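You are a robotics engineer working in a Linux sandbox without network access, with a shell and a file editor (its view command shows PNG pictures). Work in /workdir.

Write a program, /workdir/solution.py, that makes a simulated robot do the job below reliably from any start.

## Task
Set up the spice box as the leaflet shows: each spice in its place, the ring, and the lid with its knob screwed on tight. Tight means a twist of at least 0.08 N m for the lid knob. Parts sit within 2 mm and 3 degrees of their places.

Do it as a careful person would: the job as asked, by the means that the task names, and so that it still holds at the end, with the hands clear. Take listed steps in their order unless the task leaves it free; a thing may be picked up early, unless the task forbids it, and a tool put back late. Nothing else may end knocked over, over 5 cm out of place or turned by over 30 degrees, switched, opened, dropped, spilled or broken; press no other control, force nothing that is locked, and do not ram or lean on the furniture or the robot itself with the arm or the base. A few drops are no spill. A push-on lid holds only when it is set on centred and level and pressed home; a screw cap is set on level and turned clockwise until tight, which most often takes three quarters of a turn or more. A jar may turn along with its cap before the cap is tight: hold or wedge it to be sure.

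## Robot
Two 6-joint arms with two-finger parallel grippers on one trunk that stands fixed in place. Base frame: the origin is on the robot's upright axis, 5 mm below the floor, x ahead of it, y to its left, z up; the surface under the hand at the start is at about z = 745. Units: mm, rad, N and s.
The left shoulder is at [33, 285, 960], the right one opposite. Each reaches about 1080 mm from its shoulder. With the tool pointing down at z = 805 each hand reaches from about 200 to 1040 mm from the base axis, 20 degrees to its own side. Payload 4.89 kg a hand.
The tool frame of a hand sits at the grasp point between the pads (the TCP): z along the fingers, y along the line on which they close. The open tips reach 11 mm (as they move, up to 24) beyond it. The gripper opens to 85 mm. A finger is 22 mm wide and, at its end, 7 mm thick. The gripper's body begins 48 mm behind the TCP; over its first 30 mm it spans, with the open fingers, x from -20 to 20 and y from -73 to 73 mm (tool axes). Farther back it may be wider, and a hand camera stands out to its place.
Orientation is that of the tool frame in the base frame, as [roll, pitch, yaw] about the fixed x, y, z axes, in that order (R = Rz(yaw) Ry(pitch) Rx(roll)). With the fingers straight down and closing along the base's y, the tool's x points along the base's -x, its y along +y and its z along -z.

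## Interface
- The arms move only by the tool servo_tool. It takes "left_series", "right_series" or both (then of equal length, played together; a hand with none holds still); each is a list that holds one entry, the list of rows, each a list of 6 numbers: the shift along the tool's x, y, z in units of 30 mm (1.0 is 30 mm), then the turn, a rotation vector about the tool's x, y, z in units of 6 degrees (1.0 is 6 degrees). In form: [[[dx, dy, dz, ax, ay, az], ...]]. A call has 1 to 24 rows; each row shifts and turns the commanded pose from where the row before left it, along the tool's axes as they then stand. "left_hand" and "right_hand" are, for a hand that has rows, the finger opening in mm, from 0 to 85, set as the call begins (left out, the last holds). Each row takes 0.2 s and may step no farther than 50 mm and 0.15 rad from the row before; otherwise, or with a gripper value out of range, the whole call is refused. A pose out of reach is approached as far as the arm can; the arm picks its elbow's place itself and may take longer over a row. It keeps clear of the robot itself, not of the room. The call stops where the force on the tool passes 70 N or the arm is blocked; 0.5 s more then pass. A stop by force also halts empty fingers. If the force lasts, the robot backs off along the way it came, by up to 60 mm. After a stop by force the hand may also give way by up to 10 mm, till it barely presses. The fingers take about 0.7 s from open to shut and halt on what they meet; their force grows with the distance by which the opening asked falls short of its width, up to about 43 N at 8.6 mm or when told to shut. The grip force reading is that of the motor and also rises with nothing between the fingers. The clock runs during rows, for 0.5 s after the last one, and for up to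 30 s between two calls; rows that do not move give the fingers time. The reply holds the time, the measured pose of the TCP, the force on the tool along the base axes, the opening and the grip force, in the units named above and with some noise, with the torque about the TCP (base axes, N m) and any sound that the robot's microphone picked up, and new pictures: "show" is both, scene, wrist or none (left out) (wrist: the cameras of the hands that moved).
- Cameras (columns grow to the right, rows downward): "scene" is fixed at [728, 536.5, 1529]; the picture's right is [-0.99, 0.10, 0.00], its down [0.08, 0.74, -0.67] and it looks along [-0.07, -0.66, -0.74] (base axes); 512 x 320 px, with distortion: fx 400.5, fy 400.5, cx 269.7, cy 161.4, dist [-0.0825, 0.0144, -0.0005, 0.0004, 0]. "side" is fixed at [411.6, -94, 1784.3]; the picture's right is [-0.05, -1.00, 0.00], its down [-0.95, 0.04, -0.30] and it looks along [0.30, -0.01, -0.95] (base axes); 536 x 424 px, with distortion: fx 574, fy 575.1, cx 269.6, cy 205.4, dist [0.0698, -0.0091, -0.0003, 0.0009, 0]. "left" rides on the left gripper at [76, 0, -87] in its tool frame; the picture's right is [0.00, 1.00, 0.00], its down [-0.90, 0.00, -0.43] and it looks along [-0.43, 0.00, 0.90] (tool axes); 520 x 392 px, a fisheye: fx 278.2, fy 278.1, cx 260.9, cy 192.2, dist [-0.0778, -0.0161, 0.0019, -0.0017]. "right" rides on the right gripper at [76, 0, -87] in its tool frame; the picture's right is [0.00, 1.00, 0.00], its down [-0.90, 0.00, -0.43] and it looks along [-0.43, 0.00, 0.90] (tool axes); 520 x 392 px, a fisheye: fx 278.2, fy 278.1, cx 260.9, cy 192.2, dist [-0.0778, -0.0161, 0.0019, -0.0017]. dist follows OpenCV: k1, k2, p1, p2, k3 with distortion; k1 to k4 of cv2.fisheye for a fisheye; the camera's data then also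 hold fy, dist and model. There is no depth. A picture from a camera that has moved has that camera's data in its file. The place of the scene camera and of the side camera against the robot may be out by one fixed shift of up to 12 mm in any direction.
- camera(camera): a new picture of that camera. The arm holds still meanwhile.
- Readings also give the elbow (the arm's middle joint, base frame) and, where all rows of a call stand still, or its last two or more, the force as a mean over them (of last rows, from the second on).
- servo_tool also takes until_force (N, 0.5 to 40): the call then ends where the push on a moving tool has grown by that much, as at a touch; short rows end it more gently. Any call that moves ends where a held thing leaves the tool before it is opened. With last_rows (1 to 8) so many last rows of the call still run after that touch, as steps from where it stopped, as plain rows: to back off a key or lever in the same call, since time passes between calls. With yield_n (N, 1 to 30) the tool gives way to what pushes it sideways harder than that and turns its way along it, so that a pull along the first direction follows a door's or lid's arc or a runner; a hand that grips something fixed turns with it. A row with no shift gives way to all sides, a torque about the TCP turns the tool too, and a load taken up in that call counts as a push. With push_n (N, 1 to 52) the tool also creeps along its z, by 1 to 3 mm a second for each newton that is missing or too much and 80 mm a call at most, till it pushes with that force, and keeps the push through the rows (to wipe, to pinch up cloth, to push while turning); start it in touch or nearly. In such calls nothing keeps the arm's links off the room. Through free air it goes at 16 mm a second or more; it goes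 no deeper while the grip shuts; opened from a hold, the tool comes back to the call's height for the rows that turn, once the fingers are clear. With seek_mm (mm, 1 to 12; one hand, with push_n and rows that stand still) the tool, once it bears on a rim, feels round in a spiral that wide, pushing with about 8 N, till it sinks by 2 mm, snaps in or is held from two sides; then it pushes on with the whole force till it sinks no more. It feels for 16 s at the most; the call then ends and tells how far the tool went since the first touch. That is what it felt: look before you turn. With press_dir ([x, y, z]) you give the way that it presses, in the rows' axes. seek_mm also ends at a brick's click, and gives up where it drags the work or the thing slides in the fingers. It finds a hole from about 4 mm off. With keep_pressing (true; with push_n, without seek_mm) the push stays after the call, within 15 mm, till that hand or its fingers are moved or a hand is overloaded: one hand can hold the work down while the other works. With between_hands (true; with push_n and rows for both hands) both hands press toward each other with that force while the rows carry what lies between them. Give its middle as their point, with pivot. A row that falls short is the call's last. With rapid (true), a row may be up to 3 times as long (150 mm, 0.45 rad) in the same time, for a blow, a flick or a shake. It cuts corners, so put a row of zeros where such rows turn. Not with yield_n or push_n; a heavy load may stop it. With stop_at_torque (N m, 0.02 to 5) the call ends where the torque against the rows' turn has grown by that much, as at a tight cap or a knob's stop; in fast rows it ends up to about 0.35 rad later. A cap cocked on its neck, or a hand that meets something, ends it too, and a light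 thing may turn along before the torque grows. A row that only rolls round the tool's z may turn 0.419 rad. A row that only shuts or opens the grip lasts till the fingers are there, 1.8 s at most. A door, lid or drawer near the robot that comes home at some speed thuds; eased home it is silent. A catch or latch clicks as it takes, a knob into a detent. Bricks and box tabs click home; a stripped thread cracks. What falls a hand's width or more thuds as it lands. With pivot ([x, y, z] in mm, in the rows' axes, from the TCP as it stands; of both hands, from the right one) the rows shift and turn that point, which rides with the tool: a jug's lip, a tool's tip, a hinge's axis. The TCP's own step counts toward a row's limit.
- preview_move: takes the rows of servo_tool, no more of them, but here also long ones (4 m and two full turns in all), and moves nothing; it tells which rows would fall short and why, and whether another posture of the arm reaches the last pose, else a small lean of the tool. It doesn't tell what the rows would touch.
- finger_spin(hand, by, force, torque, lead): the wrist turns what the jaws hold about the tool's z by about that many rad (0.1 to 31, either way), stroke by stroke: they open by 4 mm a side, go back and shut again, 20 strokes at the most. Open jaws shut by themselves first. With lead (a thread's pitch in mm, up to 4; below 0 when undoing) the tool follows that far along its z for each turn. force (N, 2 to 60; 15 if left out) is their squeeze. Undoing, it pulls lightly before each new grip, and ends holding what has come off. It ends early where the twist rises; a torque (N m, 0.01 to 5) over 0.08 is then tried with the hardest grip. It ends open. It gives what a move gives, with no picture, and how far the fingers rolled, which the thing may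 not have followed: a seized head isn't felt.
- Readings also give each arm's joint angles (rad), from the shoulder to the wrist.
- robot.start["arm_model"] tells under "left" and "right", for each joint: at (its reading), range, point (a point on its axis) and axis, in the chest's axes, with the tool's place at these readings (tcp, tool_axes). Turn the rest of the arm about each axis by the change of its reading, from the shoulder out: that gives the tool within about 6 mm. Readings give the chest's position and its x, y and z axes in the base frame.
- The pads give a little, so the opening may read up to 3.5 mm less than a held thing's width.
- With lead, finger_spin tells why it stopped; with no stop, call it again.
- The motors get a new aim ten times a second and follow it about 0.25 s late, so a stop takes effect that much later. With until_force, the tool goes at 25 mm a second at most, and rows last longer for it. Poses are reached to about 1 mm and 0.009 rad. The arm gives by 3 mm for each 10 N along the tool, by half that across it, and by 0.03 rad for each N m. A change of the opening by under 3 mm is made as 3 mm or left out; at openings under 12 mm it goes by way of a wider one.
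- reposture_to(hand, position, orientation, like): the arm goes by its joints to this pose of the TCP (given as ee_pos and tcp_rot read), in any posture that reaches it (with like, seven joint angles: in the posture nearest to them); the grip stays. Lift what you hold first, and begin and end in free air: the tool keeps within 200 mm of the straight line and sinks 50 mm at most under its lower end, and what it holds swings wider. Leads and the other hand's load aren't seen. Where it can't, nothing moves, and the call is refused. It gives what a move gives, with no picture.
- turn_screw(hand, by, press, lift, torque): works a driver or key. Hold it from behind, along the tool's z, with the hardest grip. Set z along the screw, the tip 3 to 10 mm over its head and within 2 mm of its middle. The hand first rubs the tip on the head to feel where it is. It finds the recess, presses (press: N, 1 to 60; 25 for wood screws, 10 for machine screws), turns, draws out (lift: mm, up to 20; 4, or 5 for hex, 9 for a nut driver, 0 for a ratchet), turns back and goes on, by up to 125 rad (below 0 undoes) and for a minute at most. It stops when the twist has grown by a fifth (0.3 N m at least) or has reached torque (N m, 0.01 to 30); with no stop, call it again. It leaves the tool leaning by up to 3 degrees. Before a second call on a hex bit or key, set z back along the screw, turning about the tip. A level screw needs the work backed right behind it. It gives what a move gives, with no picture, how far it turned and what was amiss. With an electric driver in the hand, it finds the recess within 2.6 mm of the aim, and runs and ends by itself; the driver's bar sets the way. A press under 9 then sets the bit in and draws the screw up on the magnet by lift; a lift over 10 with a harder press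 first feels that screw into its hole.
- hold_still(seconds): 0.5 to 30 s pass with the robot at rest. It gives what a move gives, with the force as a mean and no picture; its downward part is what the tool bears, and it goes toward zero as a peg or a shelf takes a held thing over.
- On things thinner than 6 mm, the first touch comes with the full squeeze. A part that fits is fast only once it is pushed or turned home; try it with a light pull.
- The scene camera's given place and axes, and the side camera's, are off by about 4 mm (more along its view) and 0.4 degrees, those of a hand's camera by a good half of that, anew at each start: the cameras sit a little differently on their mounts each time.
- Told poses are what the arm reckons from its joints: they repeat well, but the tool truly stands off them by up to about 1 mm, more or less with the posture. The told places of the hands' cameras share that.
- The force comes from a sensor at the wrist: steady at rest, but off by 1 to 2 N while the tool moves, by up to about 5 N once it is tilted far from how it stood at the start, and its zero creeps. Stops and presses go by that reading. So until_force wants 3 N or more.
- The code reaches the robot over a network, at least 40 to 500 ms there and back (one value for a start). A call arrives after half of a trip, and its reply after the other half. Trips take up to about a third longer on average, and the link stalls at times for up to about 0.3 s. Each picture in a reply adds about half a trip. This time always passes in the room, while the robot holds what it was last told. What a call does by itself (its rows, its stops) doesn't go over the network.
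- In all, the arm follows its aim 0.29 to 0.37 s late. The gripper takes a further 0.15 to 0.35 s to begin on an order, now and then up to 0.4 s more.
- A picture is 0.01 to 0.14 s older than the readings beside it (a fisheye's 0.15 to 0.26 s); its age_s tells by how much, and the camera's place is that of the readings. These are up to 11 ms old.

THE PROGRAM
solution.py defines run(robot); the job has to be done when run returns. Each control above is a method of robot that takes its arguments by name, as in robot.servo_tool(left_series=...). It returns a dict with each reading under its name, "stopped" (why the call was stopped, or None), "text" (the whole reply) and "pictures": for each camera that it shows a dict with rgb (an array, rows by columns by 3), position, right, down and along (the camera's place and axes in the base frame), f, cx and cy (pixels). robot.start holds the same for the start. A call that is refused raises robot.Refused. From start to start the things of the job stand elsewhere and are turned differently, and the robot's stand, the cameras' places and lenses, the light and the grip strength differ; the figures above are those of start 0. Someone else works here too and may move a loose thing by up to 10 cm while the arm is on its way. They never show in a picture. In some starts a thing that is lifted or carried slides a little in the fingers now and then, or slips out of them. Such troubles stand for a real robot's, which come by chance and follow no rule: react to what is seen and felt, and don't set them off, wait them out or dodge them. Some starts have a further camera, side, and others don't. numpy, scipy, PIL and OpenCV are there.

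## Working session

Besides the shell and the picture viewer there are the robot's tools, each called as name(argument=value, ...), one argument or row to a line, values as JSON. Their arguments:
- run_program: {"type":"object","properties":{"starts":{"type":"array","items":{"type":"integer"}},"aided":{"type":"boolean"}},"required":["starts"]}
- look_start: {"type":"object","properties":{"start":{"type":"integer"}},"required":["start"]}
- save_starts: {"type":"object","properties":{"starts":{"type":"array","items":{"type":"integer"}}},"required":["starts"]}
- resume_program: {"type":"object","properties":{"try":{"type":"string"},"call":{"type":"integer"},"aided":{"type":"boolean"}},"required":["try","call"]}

Start 0 reads:
t: 0.0
left_ee_pos: [565.4, 180.7, 1062.5]
left_tcp_rot: [-3.141, 0.0, 3.142]
left_ft_force: [0.0, 0.0, 0.0]
left_ft_torque: [0.0, 0.0, 0.0]
left_opening: 85.0
left_grip_force: 0.0
left_joint angles: [0.201, 0.138, 0.0, 1.628, 1.768, 1.571, 0.201]
left_elbow: [115.8, 402.2, 1381.0]
right_ee_pos: [644.2, -293.8, 1103.7]
right_tcp_rot: [-3.142, 0.0, 3.141]
right_ft_force: [0.0, 0.0, 0.0]
right_ft_torque: [0.0, 0.0, 0.0]
right_opening: 85.0
right_grip_force: 0.0
right_joint angles: [-0.014, 0.216, 0.0, 1.429, 1.646, 1.571, -0.014]
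right_elbow: [151.0, -413.9, 1374.9]
chest position: [-0.0, 0.0, 959.9]
chest axes: [[1.0, -0.0001, 0.0], [0.0001, 1.0, 0.0], [0.0, 0.0, 1.0]]
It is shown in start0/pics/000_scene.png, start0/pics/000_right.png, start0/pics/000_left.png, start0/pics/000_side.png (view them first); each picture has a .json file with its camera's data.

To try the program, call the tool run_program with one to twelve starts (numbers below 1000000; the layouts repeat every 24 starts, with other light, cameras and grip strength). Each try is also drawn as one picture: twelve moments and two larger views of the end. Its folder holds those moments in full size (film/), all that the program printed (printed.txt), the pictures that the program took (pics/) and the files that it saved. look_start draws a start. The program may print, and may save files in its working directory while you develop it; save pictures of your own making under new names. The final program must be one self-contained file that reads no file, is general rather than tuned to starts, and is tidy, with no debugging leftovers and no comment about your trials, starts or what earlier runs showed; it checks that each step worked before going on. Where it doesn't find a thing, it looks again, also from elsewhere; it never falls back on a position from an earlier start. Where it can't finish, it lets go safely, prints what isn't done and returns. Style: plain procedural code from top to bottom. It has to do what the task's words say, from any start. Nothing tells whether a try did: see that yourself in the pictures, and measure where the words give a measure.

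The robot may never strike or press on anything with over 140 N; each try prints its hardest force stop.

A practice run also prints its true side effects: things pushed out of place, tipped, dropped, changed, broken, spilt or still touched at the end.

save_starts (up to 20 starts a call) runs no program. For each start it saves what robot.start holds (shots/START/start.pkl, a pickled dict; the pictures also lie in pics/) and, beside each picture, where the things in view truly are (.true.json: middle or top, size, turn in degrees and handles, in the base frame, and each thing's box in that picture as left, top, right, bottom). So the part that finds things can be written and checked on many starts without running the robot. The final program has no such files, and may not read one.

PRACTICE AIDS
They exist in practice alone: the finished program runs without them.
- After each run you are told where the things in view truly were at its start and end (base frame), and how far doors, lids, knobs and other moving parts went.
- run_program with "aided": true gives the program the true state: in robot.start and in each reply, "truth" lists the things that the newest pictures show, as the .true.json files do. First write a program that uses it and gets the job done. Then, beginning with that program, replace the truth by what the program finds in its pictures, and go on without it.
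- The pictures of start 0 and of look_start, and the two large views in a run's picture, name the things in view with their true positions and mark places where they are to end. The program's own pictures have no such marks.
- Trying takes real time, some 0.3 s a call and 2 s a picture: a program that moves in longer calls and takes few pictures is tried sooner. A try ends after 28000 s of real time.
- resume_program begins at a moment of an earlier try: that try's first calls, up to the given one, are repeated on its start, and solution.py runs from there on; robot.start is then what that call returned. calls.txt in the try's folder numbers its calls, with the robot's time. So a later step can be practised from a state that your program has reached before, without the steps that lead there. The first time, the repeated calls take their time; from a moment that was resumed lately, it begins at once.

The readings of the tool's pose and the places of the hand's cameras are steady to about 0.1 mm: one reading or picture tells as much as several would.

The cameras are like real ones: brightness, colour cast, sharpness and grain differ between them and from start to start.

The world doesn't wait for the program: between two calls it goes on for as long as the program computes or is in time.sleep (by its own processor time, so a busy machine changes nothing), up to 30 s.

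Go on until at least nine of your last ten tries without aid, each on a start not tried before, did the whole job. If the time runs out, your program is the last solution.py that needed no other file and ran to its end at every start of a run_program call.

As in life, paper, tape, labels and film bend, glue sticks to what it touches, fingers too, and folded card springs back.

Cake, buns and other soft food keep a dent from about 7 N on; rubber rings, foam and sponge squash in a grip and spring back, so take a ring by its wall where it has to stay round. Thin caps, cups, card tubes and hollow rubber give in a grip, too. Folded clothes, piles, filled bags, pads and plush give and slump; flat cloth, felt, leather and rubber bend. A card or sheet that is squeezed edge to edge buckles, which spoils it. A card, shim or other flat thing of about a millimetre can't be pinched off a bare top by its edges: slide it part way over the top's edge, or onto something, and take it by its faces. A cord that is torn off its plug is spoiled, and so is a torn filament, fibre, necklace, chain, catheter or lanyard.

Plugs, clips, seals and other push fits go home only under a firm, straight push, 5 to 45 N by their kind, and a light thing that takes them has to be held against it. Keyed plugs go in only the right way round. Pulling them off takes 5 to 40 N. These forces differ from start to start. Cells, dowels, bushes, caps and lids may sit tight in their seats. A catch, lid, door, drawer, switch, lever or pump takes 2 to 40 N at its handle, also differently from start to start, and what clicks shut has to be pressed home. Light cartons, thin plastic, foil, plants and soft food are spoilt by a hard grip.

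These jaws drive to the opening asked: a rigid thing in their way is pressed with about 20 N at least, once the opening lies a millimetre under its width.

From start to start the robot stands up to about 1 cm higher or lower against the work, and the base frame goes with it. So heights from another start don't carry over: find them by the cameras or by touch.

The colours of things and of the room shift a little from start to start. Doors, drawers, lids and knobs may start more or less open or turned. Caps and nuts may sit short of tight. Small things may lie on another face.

```bash
cd /workdir; ls -laR . | head -50; cat start0/pics/*.json; nproc; python3 -c "import cv2, scipy, numpy; print(cv2.__version__, scipy.__version__, numpy.__version__)"
```

```text
.:
total 16
drwxr-xr-x  4 agent agent 4096 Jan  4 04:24 .
drwxr-xr-x 22 root  root  4096 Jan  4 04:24 ..
drwxr-xr-x  2 agent agent 4096 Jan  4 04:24 pics
drwxr-xr-x  3 agent agent 4096 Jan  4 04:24 start0

./pics:
total 8
drwxr-xr-x 2 agent agent 4096 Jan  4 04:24 .
drwxr-xr-x 4 agent agent 4096 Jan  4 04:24 ..

./start0:
total 12
drwxr-xr-x 3 agent agent 4096 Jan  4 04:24 .
drwxr-xr-x 4 agent agent 4096 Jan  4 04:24 ..
drwxr-xr-x 2 agent agent 4096 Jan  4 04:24 pics

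./start0/pics:
total 1176
drwxr-xr-x 2 agent agent   4096 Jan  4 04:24 .
drwxr-xr-x 3 agent agent   4096 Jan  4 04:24 ..
-rw-r--r-- 1 agent agent    271 Jan  1  1970 000_left.json
-rw-r--r-- 1 agent agent 257886 Jan  1  1970 000_left.png
-rw-r--r-- 1 agent agent    270 Jan  1  1970 000_right.json
-rw-r--r-- 1 agent agent 329243 Jan  1  1970 000_right.png
-rw-r--r-- 1 agent agent    273 Jan  1  1970 000_scene.json
-rw-r--r-- 1 agent agent 244558 Jan  1  1970 000_scene.png
-rw-r--r-- 1 agent agent    275 Jan  1  1970 000_side.json
-rw-r--r-- 1 agent agent 341795 Jan  1  1970 000_side.png
{"position": [490.7, 180.3, 1148.4], "right": [-0.0007, 1.0, 0.0003], "down": [0.9024, 0.0005, 0.4308], "along": [0.4308, 0.0006, -0.9024], "f": 278.2, "cx": 260.9, "cy": 192.2, "fy": 278.1, "dist": [-0.0778, -0.0161, 0.0019, -0.0017], "model": "fisheye", "age_s": 0.177}{"position": [569.5, -295.0, 1190.0], "right": [0.0008, 1.0, 0.0007], "down": [0.902, -0.0009, 0.4316], "along": [0.4316, 0.0004, -0.902], "f": 278.2, "cx": 260.9, "cy": 192.2, "fy": 278.1, "dist": [-0.0778, -0.0161, 0.0019, -0.0017], "model": "fisheye", "age_s": 0.197}{"position": [728.0, 536.5, 1529.0], "right": [-0.9947, 0.1026, 0.0], "down": [0.0764, 0.7406, -0.6675], "along": [-0.0685, -0.664, -0.7446], "f": 400.5, "cx": 269.7, "cy": 161.4, "fy": 400.5, "dist": [-0.0825, 0.0144, -0.0005, 0.0004, 0], "model": "radial", "age_s": 0.05}{"position": [411.6, -94.0, 1784.3], "right": [-0.0454, -0.999, 0.0], "down": [-0.9532, 0.0433, -0.2992], "along": [0.2989, -0.0136, -0.9542], "f": 574.0, "cx": 269.6, "cy": 205.4, "fy": 575.1, "dist": [0.0698, -0.0091, -0.0003, 0.0009, 0], "model": "radial", "age_s": 0.043}2
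4.12.0 1.16.1 2.3.5
```

View /workdir/start0/pics/000_scene.png

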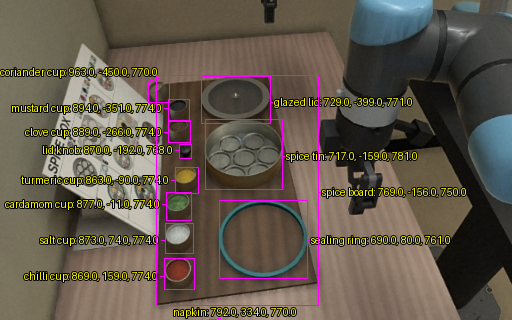

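View /workdir/start0/pics/000_right.png

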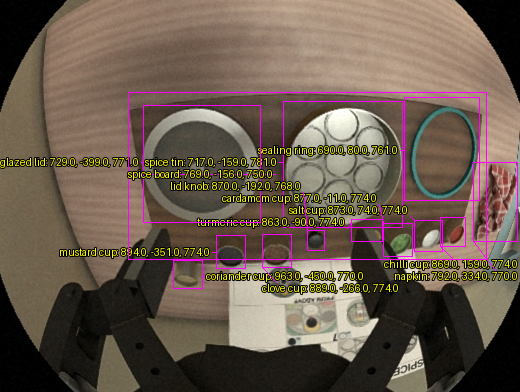

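View /workdir/start0/pics/000_left.png

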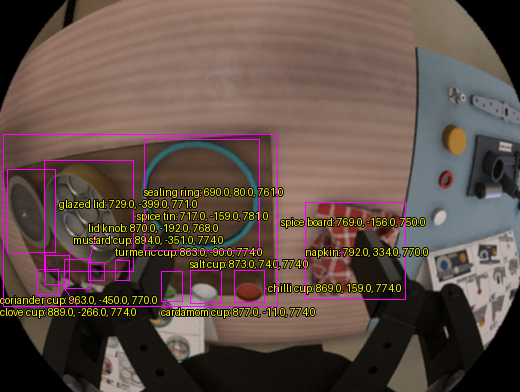

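View /workdir/start0/pics/000_side.png

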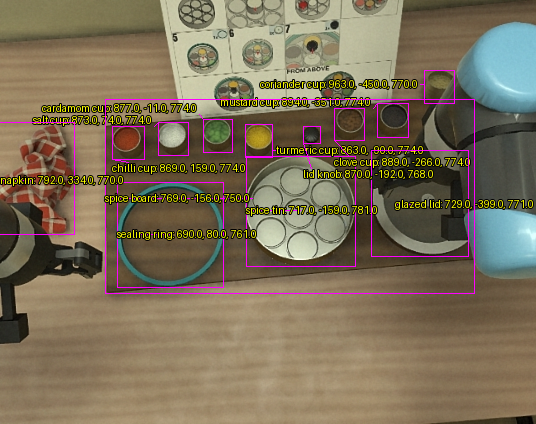

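save_starts(
  starts=[0,1,2,3,4,5,6,7,8,9,10,11],
)

```text
shots/0: start.pkl, pics/000_scene.true.json, pics/000_right.true.json, pics/000_left.true.json, pics/000_side.true.json
shots/1: start.pkl, pics/000_scene.true.json, pics/000_right.true.json, pics/000_left.true.json, pics/000_side.true.json
shots/2: start.pkl, pics/000_scene.true.json, pics/000_right.true.json, pics/000_left.true.json, pics/000_side.true.json
shots/3: start.pkl, pics/000_scene.true.json, pics/000_right.true.json, pics/000_left.true.json, pics/000_side.true.json
shots/4: start.pkl, pics/000_scene.true.json, pics/000_right.true.json, pics/000_left.true.json, pics/000_side.true.json
shots/5: start.pkl, pics/000_scene.true.json, pics/000_right.true.json, pics/000_left.true.json, pics/000_side.true.json
shots/6: start.pkl, pics/000_scene.true.json, pics/000_right.true.json, pics/000_left.true.json, pics/000_side.true.json
shots/7: start.pkl, pics/000_scene.true.json, pics/000_right.true.json, pics/000_left.true.json, pics/000_side.true.json
shots/8: start.pkl, pics/000_scene.true.json, pics/000_right.true.json, pics/000_left.true.json, pics/000_side.true.json
shots/9: start.pkl, pics/000_scene.true.json, pics/000_right.true.json, pics/000_left.true.json, pics/000_side.true.json
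shots/10: start.pkl, pics/000_scene.true.json, pics/000_right.true.json, pics/000_left.true.json, pics/000_side.true.json
shots/11: start.pkl, pics/000_scene.true.json, pics/000_right.true.json, pics/000_left.true.json, pics/000_side.true.json
```

look_start(
  start=1,
)

```text
t: 0.0
left_ee_pos: [631.1, 234.7, 1004.8]
left_tcp_rot: [3.141, 0.0, 3.14]
left_ft_force: [0.0, 0.0, 0.0]
left_ft_torque: [0.0, 0.0, 0.0]
left_opening: 85.1
left_grip_force: 0.0
left_joint angles: [0.089, 0.269, 0.0, 1.621, 1.89, 1.571, 0.087]
left_elbow: [171.8, 402.9, 1369.9]
right_ee_pos: [680.2, -263.0, 1040.4]
right_tcp_rot: [3.14, 0.0, 3.14]
right_ft_force: [0.0, 0.0, 0.0]
right_ft_torque: [0.0, 0.0, 0.0]
right_opening: 85.1
right_grip_force: 0.1
right_joint angles: [0.037, 0.34, 0.0, 1.431, 1.772, 1.569, 0.038]
right_elbow: [201.0, -408.0, 1361.0]
chest position: [-0.2, -0.1, 960.0]
chest axes: [[1.0, -0.0004, 0.0], [0.0004, 1.0, 0.0], [0.0, 0.0, 1.0]]
pictures: runs/002_start1/pics/000_scene.png, runs/002_start1/pics/000_right.png, runs/002_start1/pics/000_left.png, runs/002_start1/pics/000_side.png
```

save_starts(
  starts=[12,13,14,15,16,17,18,19,20,21,22,23],
)

```text
shots/12: start.pkl, pics/000_scene.true.json, pics/000_right.true.json, pics/000_left.true.json, pics/000_side.true.json
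shots/13: start.pkl, pics/000_scene.true.json, pics/000_right.true.json, pics/000_left.true.json, pics/000_side.true.json
shots/14: start.pkl, pics/000_scene.true.json, pics/000_right.true.json, pics/000_left.true.json, pics/000_side.true.json
shots/15: start.pkl, pics/000_scene.true.json, pics/000_right.true.json, pics/000_left.true.json, pics/000_side.true.json
shots/16: start.pkl, pics/000_scene.true.json, pics/000_right.true.json, pics/000_left.true.json, pics/000_side.true.json
shots/17: start.pkl, pics/000_scene.true.json, pics/000_right.true.json, pics/000_left.true.json, pics/000_side.true.json
shots/18: start.pkl, pics/000_scene.true.json, pics/000_right.true.json, pics/000_left.true.json, pics/000_side.true.json
shots/19: start.pkl, pics/000_scene.true.json, pics/000_right.true.json, pics/000_left.true.json, pics/000_side.true.json
shots/20: start.pkl, pics/000_scene.true.json, pics/000_right.true.json, pics/000_left.true.json, pics/000_side.true.json
shots/21: start.pkl, pics/000_scene.true.json, pics/000_right.true.json, pics/000_left.true.json, pics/000_side.true.json
shots/22: start.pkl, pics/000_scene.true.json, pics/000_right.true.json, pics/000_left.true.json, pics/000_side.true.json
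shots/23: start.pkl, pics/000_scene.true.json, pics/000_right.true.json, pics/000_left.true.json, pics/000_side.true.json
```

```bash
cd /workdir; ls shots/0 shots/0/pics; python3 -c "
import json
for c in ['scene','right']:
    d=json.load(open('shots/0/pics/000_%s.true.json'%c))
    if isinstance(d,list):
        for x in d: print(x)
    else: print(json.dumps(d,indent=0))
import pickle
s=pickle.load(open('shots/0/start.pkl','rb'))
for k,v in s.items():
    if k!='pictures': print(k,v)
print(s['pictures']['left'].keys())
"
```

```text
shots/0:
pics
start.pkl

shots/0/pics:
000_left.json
000_left.png
000_left.true.json
000_right.json
000_right.png
000_right.true.json
000_scene.json
000_scene.png
000_scene.true.json
000_side.json
000_side.png
000_side.true.json
{
"time_s": 0.0,
"things": [
{
"name": "spice tin",
"centre": [
717.0,
-159.0,
781.0
],
"size": [
196.0,
196.0,
52.0
],
"yaw": -87.0,
"tilt": 0,
"foot_top_z": [
755.0,
807.0
],
"box": [
205,
119,
282,
189
]
},
{
"name": "salt cup",
"centre": [
873.0,
74.0,
774.0
],
"size": [
52.0,
52.0,
38.0
],
"yaw": 93.0,
"tilt": 0,
"foot_top_z": [
755.0,
793.0
],
"box": [
165,
223,
193,
253
]
},
{
"name": "turmeric cup",
"centre": [
863.0,
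-90.0,
774.0
],
"size": [
52.0,
52.0,
38.0
],
"yaw": -106.0,
"tilt": 0,
"foot_top_z": [
755.0,
793.0
],
"box": [
175,
167,
198,
193
]
},
{
"name": "mustard cup",
"centre": [
894.0,
-351.0,
774.0
],
"size": [
52.0,
52.0,
38.0
],
"yaw": 93.0,
"tilt": 0,
"foot_top_z": [
755.0,
793.0
],
"box": [
168,
99,
189,
121
]
},
{
"name": "chilli cup",
"centre": [
869.0,
159.0,
774.0
],
"size": [
52.0,
52.0,
38.0
],
"yaw": 93.0,
"tilt": 0,
"foot_top_z": [
755.0,
793.0
],
"box": [
164,
258,
194,
289
]
},
{
"name": "coriander cup",
"centre": [
963.0,
-450.0,
770.0
],
"size": [
52.0,
52.0,
38.0
],
"yaw": 135.0,
"tilt": 17,
"foot_top_z": [
741.0,
799.0
],
"box": [
148,
81,
169,
102
]
},
{
"name": "cardamom cup",
"centre": [
877.0,
-11.0,
774.0
],
"size": [
52.0,
52.0,
38.0
],
"yaw": 93.0,
"tilt": 0,
"foot_top_z": [
755.0,
793.0
],
"box": [
166,
192,
191,
220
]
},
{
"name": "clove cup",
"centre": [
889.0,
-266.0,
774.0
],
"size": [
52.0,
52.0,
38.0
],
"yaw": 93.0,
"tilt": 0,
"foot_top_z": [
755.0,
793.0
],
"box": [
168,
120,
190,
142
]
},
{
"name": "sealing ring",
"centre": [
690.0,
80.0,
761.0
],
"size": [
196.0,
196.0,
12.0
],
"yaw": 69.0,
"tilt": 0,
"foot_top_z": [
755.0,
767.0
],
"box": [
219,
200,
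307,
278
]
},
{
"name": "glazed lid",
"centre": [
729.0,
-399.0,
771.0
],
"size": [
203.0,
203.0,
33.0
],
"yaw": 93.0,
"tilt": 0,
"foot_top_z": [
755.0,
788.0
],
"box": [
201,
76,
270,
123
]
},
{
"name": "lid knob",
"centre": [
870.0,
-192.0,
768.0
],
"size": [
32.0,
32.0,
27.0
],
"yaw": -14.0,
"tilt": 0,
"foot_top_z": [
755.0,
782.0
],
"box": [
179,
144,
191,
158
]
},
{
"name": "spice board",
"centre": [
769.0,
-156.0,
750.0
],
"size": [
720.0,
330.0,
10.0
],
"yaw": -87.0,
"tilt": 0,
"foot_top_z": [
745.0,
755.0
],
"box": [
156,
75,
318,
305
]
},
{
"name": "napkin",
"centre": [
792.0,
334.0,
770.0
],
"corners": [
[
702.0,
278.0,
745.0
],
[
917.0,
299.0,
745.0
],
[
813.0,
437.0,
747.0
],
[
724.0,
431.0,
766.0
]
],
"top_z": 827.0,
"own_corners": [
[
917.0,
299.0,
745.0
],
[
793.0,
322.0,
745.0
],
[
730.0,
275.0,
745.0
],
[
813.0,
437.0,
747.0
]
],
"lies_open": 0.2,
"box": [
173,
324,
267,
337
]
}
]
}
{
"time_s": 0.0,
"things": [
{
"name": "spice tin",
"centre": [
717.0,
-159.0,
781.0
],
"size": [
196.0,
196.0,
52.0
],
"yaw": -87.0,
"tilt": 0,
"foot_top_z": [
755.0,
807.0
],
"box": [
283,
101,
402,
227
]
},
{
"name": "salt cup",
"centre": [
873.0,
74.0,
774.0
],
"size": [
52.0,
52.0,
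38.0
],
"yaw": 93.0,
"tilt": 0,
"foot_top_z": [
755.0,
793.0
],
"box": [
414,
220,
442,
251
]
},
{
"name": "turmeric cup",
"centre": [
863.0,
-90.0,
774.0
],
"size": [
52.0,
52.0,
38.0
],
"yaw": -106.0,
"tilt": 0,
"foot_top_z": [
755.0,
793.0
],
"box": [
351,
219,
382,
241
]
},
{
"name": "mustard cup",
"centre": [
894.0,
-351.0,
774.0
],
"size": [
52.0,
52.0,
38.0
],
"yaw": 93.0,
"tilt": 0,
"foot_top_z": [
755.0,
793.0
],
"box": [
216,
235,
245,
268
]
},
{
"name": "chilli cup",
"centre": [
869.0,
159.0,
774.0
],
"size": [
52.0,
52.0,
38.0
],
"yaw": 93.0,
"tilt": 0,
"foot_top_z": [
755.0,
793.0
],
"box": [
440,
217,
465,
246
]
},
{
"name": "coriander cup",
"centre": [
963.0,
-450.0,
770.0
],
"size": [
52.0,
52.0,
38.0
],
"yaw": 135.0,
"tilt": 17,
"foot_top_z": [
741.0,
799.0
],
"box": [
173,
260,
202,
288
]
},
{
"name": "cardamom cup",
"centre": [
877.0,
-11.0,
774.0
],
"size": [
52.0,
52.0,
38.0
],
"yaw": 93.0,
"tilt": 0,
"foot_top_z": [
755.0,
793.0
],
"box": [
383,
223,
412,
256
]
},
{
"name": "clove cup",
"centre": [
889.0,
-266.0,
774.0
],
"size": [
52.0,
52.0,
38.0
],
"yaw": 93.0,
"tilt": 0,
"foot_top_z": [
755.0,
793.0
],
"box": [
262,
234,
291,
267
]
},
{
"name": "sealing ring",
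"centre": [
690.0,
80.0,
761.0
],
"size": [
196.0,
196.0,
12.0
],
"yaw": 69.0,
"tilt": 0,
"foot_top_z": [
755.0,
767.0
],
"box": [
404,
97,
479,
200
]
},
{
"name": "glazed lid",
"centre": [
729.0,
-399.0,
771.0
],
"size": [
203.0,
203.0,
33.0
],
"yaw": 93.0,
"tilt": 0,
"foot_top_z": [
755.0,
788.0
],
"box": [
143,
105,
260,
222
]
},
{
"name": "lid knob",
"centre": [
870.0,
-192.0,
768.0
],
"size": [
32.0,
32.0,
27.0
],
"yaw": -14.0,
"tilt": 0,
"foot_top_z": [
755.0,
782.0
],
"box": [
307,
230,
324,
250
]
},
{
"name": "spice board",
"centre": [
769.0,
-156.0,
750.0
],
"size": [
720.0,
330.0,
10.0
],
"yaw": -87.0,
"tilt": 0,
"foot_top_z": [
745.0,
755.0
],
"box": [
128,
92,
486,
259
]
},
{
"name": "napkin",
"centre": [
792.0,
334.0,
770.0
],
"corners": [
[
702.0,
278.0,
745.0
],
[
917.0,
299.0,
745.0
],
[
813.0,
437.0,
747.0
],
[
724.0,
431.0,
766.0
]
],
"top_z": 827.0,
"own_corners": [
[
917.0,
299.0,
745.0
],
[
793.0,
322.0,
745.0
],
[
730.0,
275.0,
745.0
],
[
813.0,
437.0,
747.0
]
],
"lies_open": 0.2,
"box": [
473,
162,
517,
241
]
}
]
}
stopped None
text t: 0.0
left_ee_pos: [565.4, 180.7, 1062.5]
left_tcp_rot: [-3.141, 0.0, 3.142]
left_ft_force: [0.0, 0.0, 0.0]
left_ft_torque: [0.0, 0.0, 0.0]
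left_opening: 85.0
left_grip_force: 0.0
left_joint angles: [0.201, 0.138, 0.0, 1.628, 1.768, 1.571, 0.201]
left_elbow: [115.8, 402.2, 1381.0]
right_ee_pos: [644.2, -293.8, 1103.7]
right_tcp_rot: [-3.142, 0.0, 3.141]
right_ft_force: [0.0, 0.0, 0.0]
right_ft_torque: [0.0, 0.0, 0.0]
right_opening: 85.0
right_grip_force: 0.0
right_joint angles: [-0.014, 0.216, 0.0, 1.429, 1.646, 1.571, -0.014]
right_elbow: [151.0, -413.9, 1374.9]
chest position: [-0.0, 0.0, 959.9]
chest axes: [[1.0, -0.0001, 0.0], [0.0001, 1.0, 0.0], [0.0, 0.0, 1.0]]
t 0.0
left_ee_pos [565.4, 180.7, 1062.5]
left_tcp_rot [-3.141, 0.0, 3.142]
left_ft_force [0.0, 0.0, 0.0]
left_ft_torque [0.0, 0.0, 0.0]
left_opening 85.0
left_grip_force 0.0
left_joint angles [0.201, 0.138, 0.0, 1.628, 1.768, 1.571, 0.201]
left_elbow [115.8, 402.2, 1381.0]
right_ee_pos [644.2, -293.8, 1103.7]
right_tcp_rot [-3.142, 0.0, 3.141]
right_ft_force [0.0, 0.0, 0.0]
right_ft_torque [0.0, 0.0, 0.0]
right_opening 85.0
right_grip_force 0.0
right_joint angles [-0.014, 0.216, 0.0, 1.429, 1.646, 1.571, -0.014]
right_elbow [151.0, -413.9, 1374.9]
chest position [-0.0, 0.0, 959.9]
chest axes [[1.0, -0.0001, 0.0], [0.0001, 1.0, 0.0], [0.0, 0.0, 1.0]]
arm_model {'left': {'at': [0.20001, 0.13806, 0.0, 1.62926, 1.76732, 1.57062, 0.20071], 'range': [[-2.96706, 2.96706], [-1.65806, 1.95477], [0.0, 0.0], [0.03491, 2.86234], [-1.15192, 4.76475], [-2.96706, 2.96706], [-3.05433, 3.05433]], 'point': [[60.0, 420.0, 0.0], [32.6, 284.8, 0.0], [32.6, 284.8, 0.0], [115.9, 401.5, 421.0], [492.7, 325.1, 344.4], [467.5, 200.7, 344.4], [565.5, 180.8, 244.4]], 'axis': [[0.0, 0.0, -1.0], [0.1987, 0.9801, 0.0], [0.0, 0.0, 0.0], [0.1987, 0.9801, 0.0], [-0.1987, -0.9801, 0.0], [0.9801, -0.1987, 0.0], [0.0, 0.0002, 1.0]], 'slides': [False, False, False, False, False, False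, False], 'tcp': [565.5, 180.7, 102.4], 'tool_axes': [[-1.0, -0.0007, 0.0], [-0.0007, 1.0, -0.0002], [0.0, -0.0002, -1.0]]}, 'right': {'at': [-0.01379, 0.21677, 0.0, 1.42942, 1.64672, 1.57027, -0.01344], 'range': [[-2.96706, 2.96706], [-1.65806, 1.95477], [0.0, 0.0], [0.03491, 2.86234], [-1.15192, 4.76475], [-2.96706, 2.96706], [-3.05433, 3.05433]], 'point': [[60.0, -420.0, 0.0], [61.9, -282.0, 0.0], [61.9, -282.0, 0.0], [151.5, -414.3, 415.1], [542.3, -419.7, 385.6], [544.1, -292.7, 385.6], [644.1, -294.0, 285.6]], 'axis': [[0.0, 0.0, 1.0], [0.0139, 0.9999, 0.0], [0.0, 0.0, 0.0], [0.0139, 0.9999, 0.0], [-0.0139, -0.9999, 0.0], [-0.9999, 0.0139, -0.0006], [0.0006, 0.0005, -1.0]], 'slides': [False, False, False, False, False, False, False], 'tcp': [644.2, -294.0, 143.6], 'tool_axes': [[-1.0, 0.0004, -0.0006], [0.0004, 1.0, 0.0005], [0.0006, 0.0005, -1.0]]}}
dict_keys(['position', 'right', 'down', 'along', 'f', 'cx', 'cy', 'fy', 'dist', 'model', 'age_s', 'rgb'])
```

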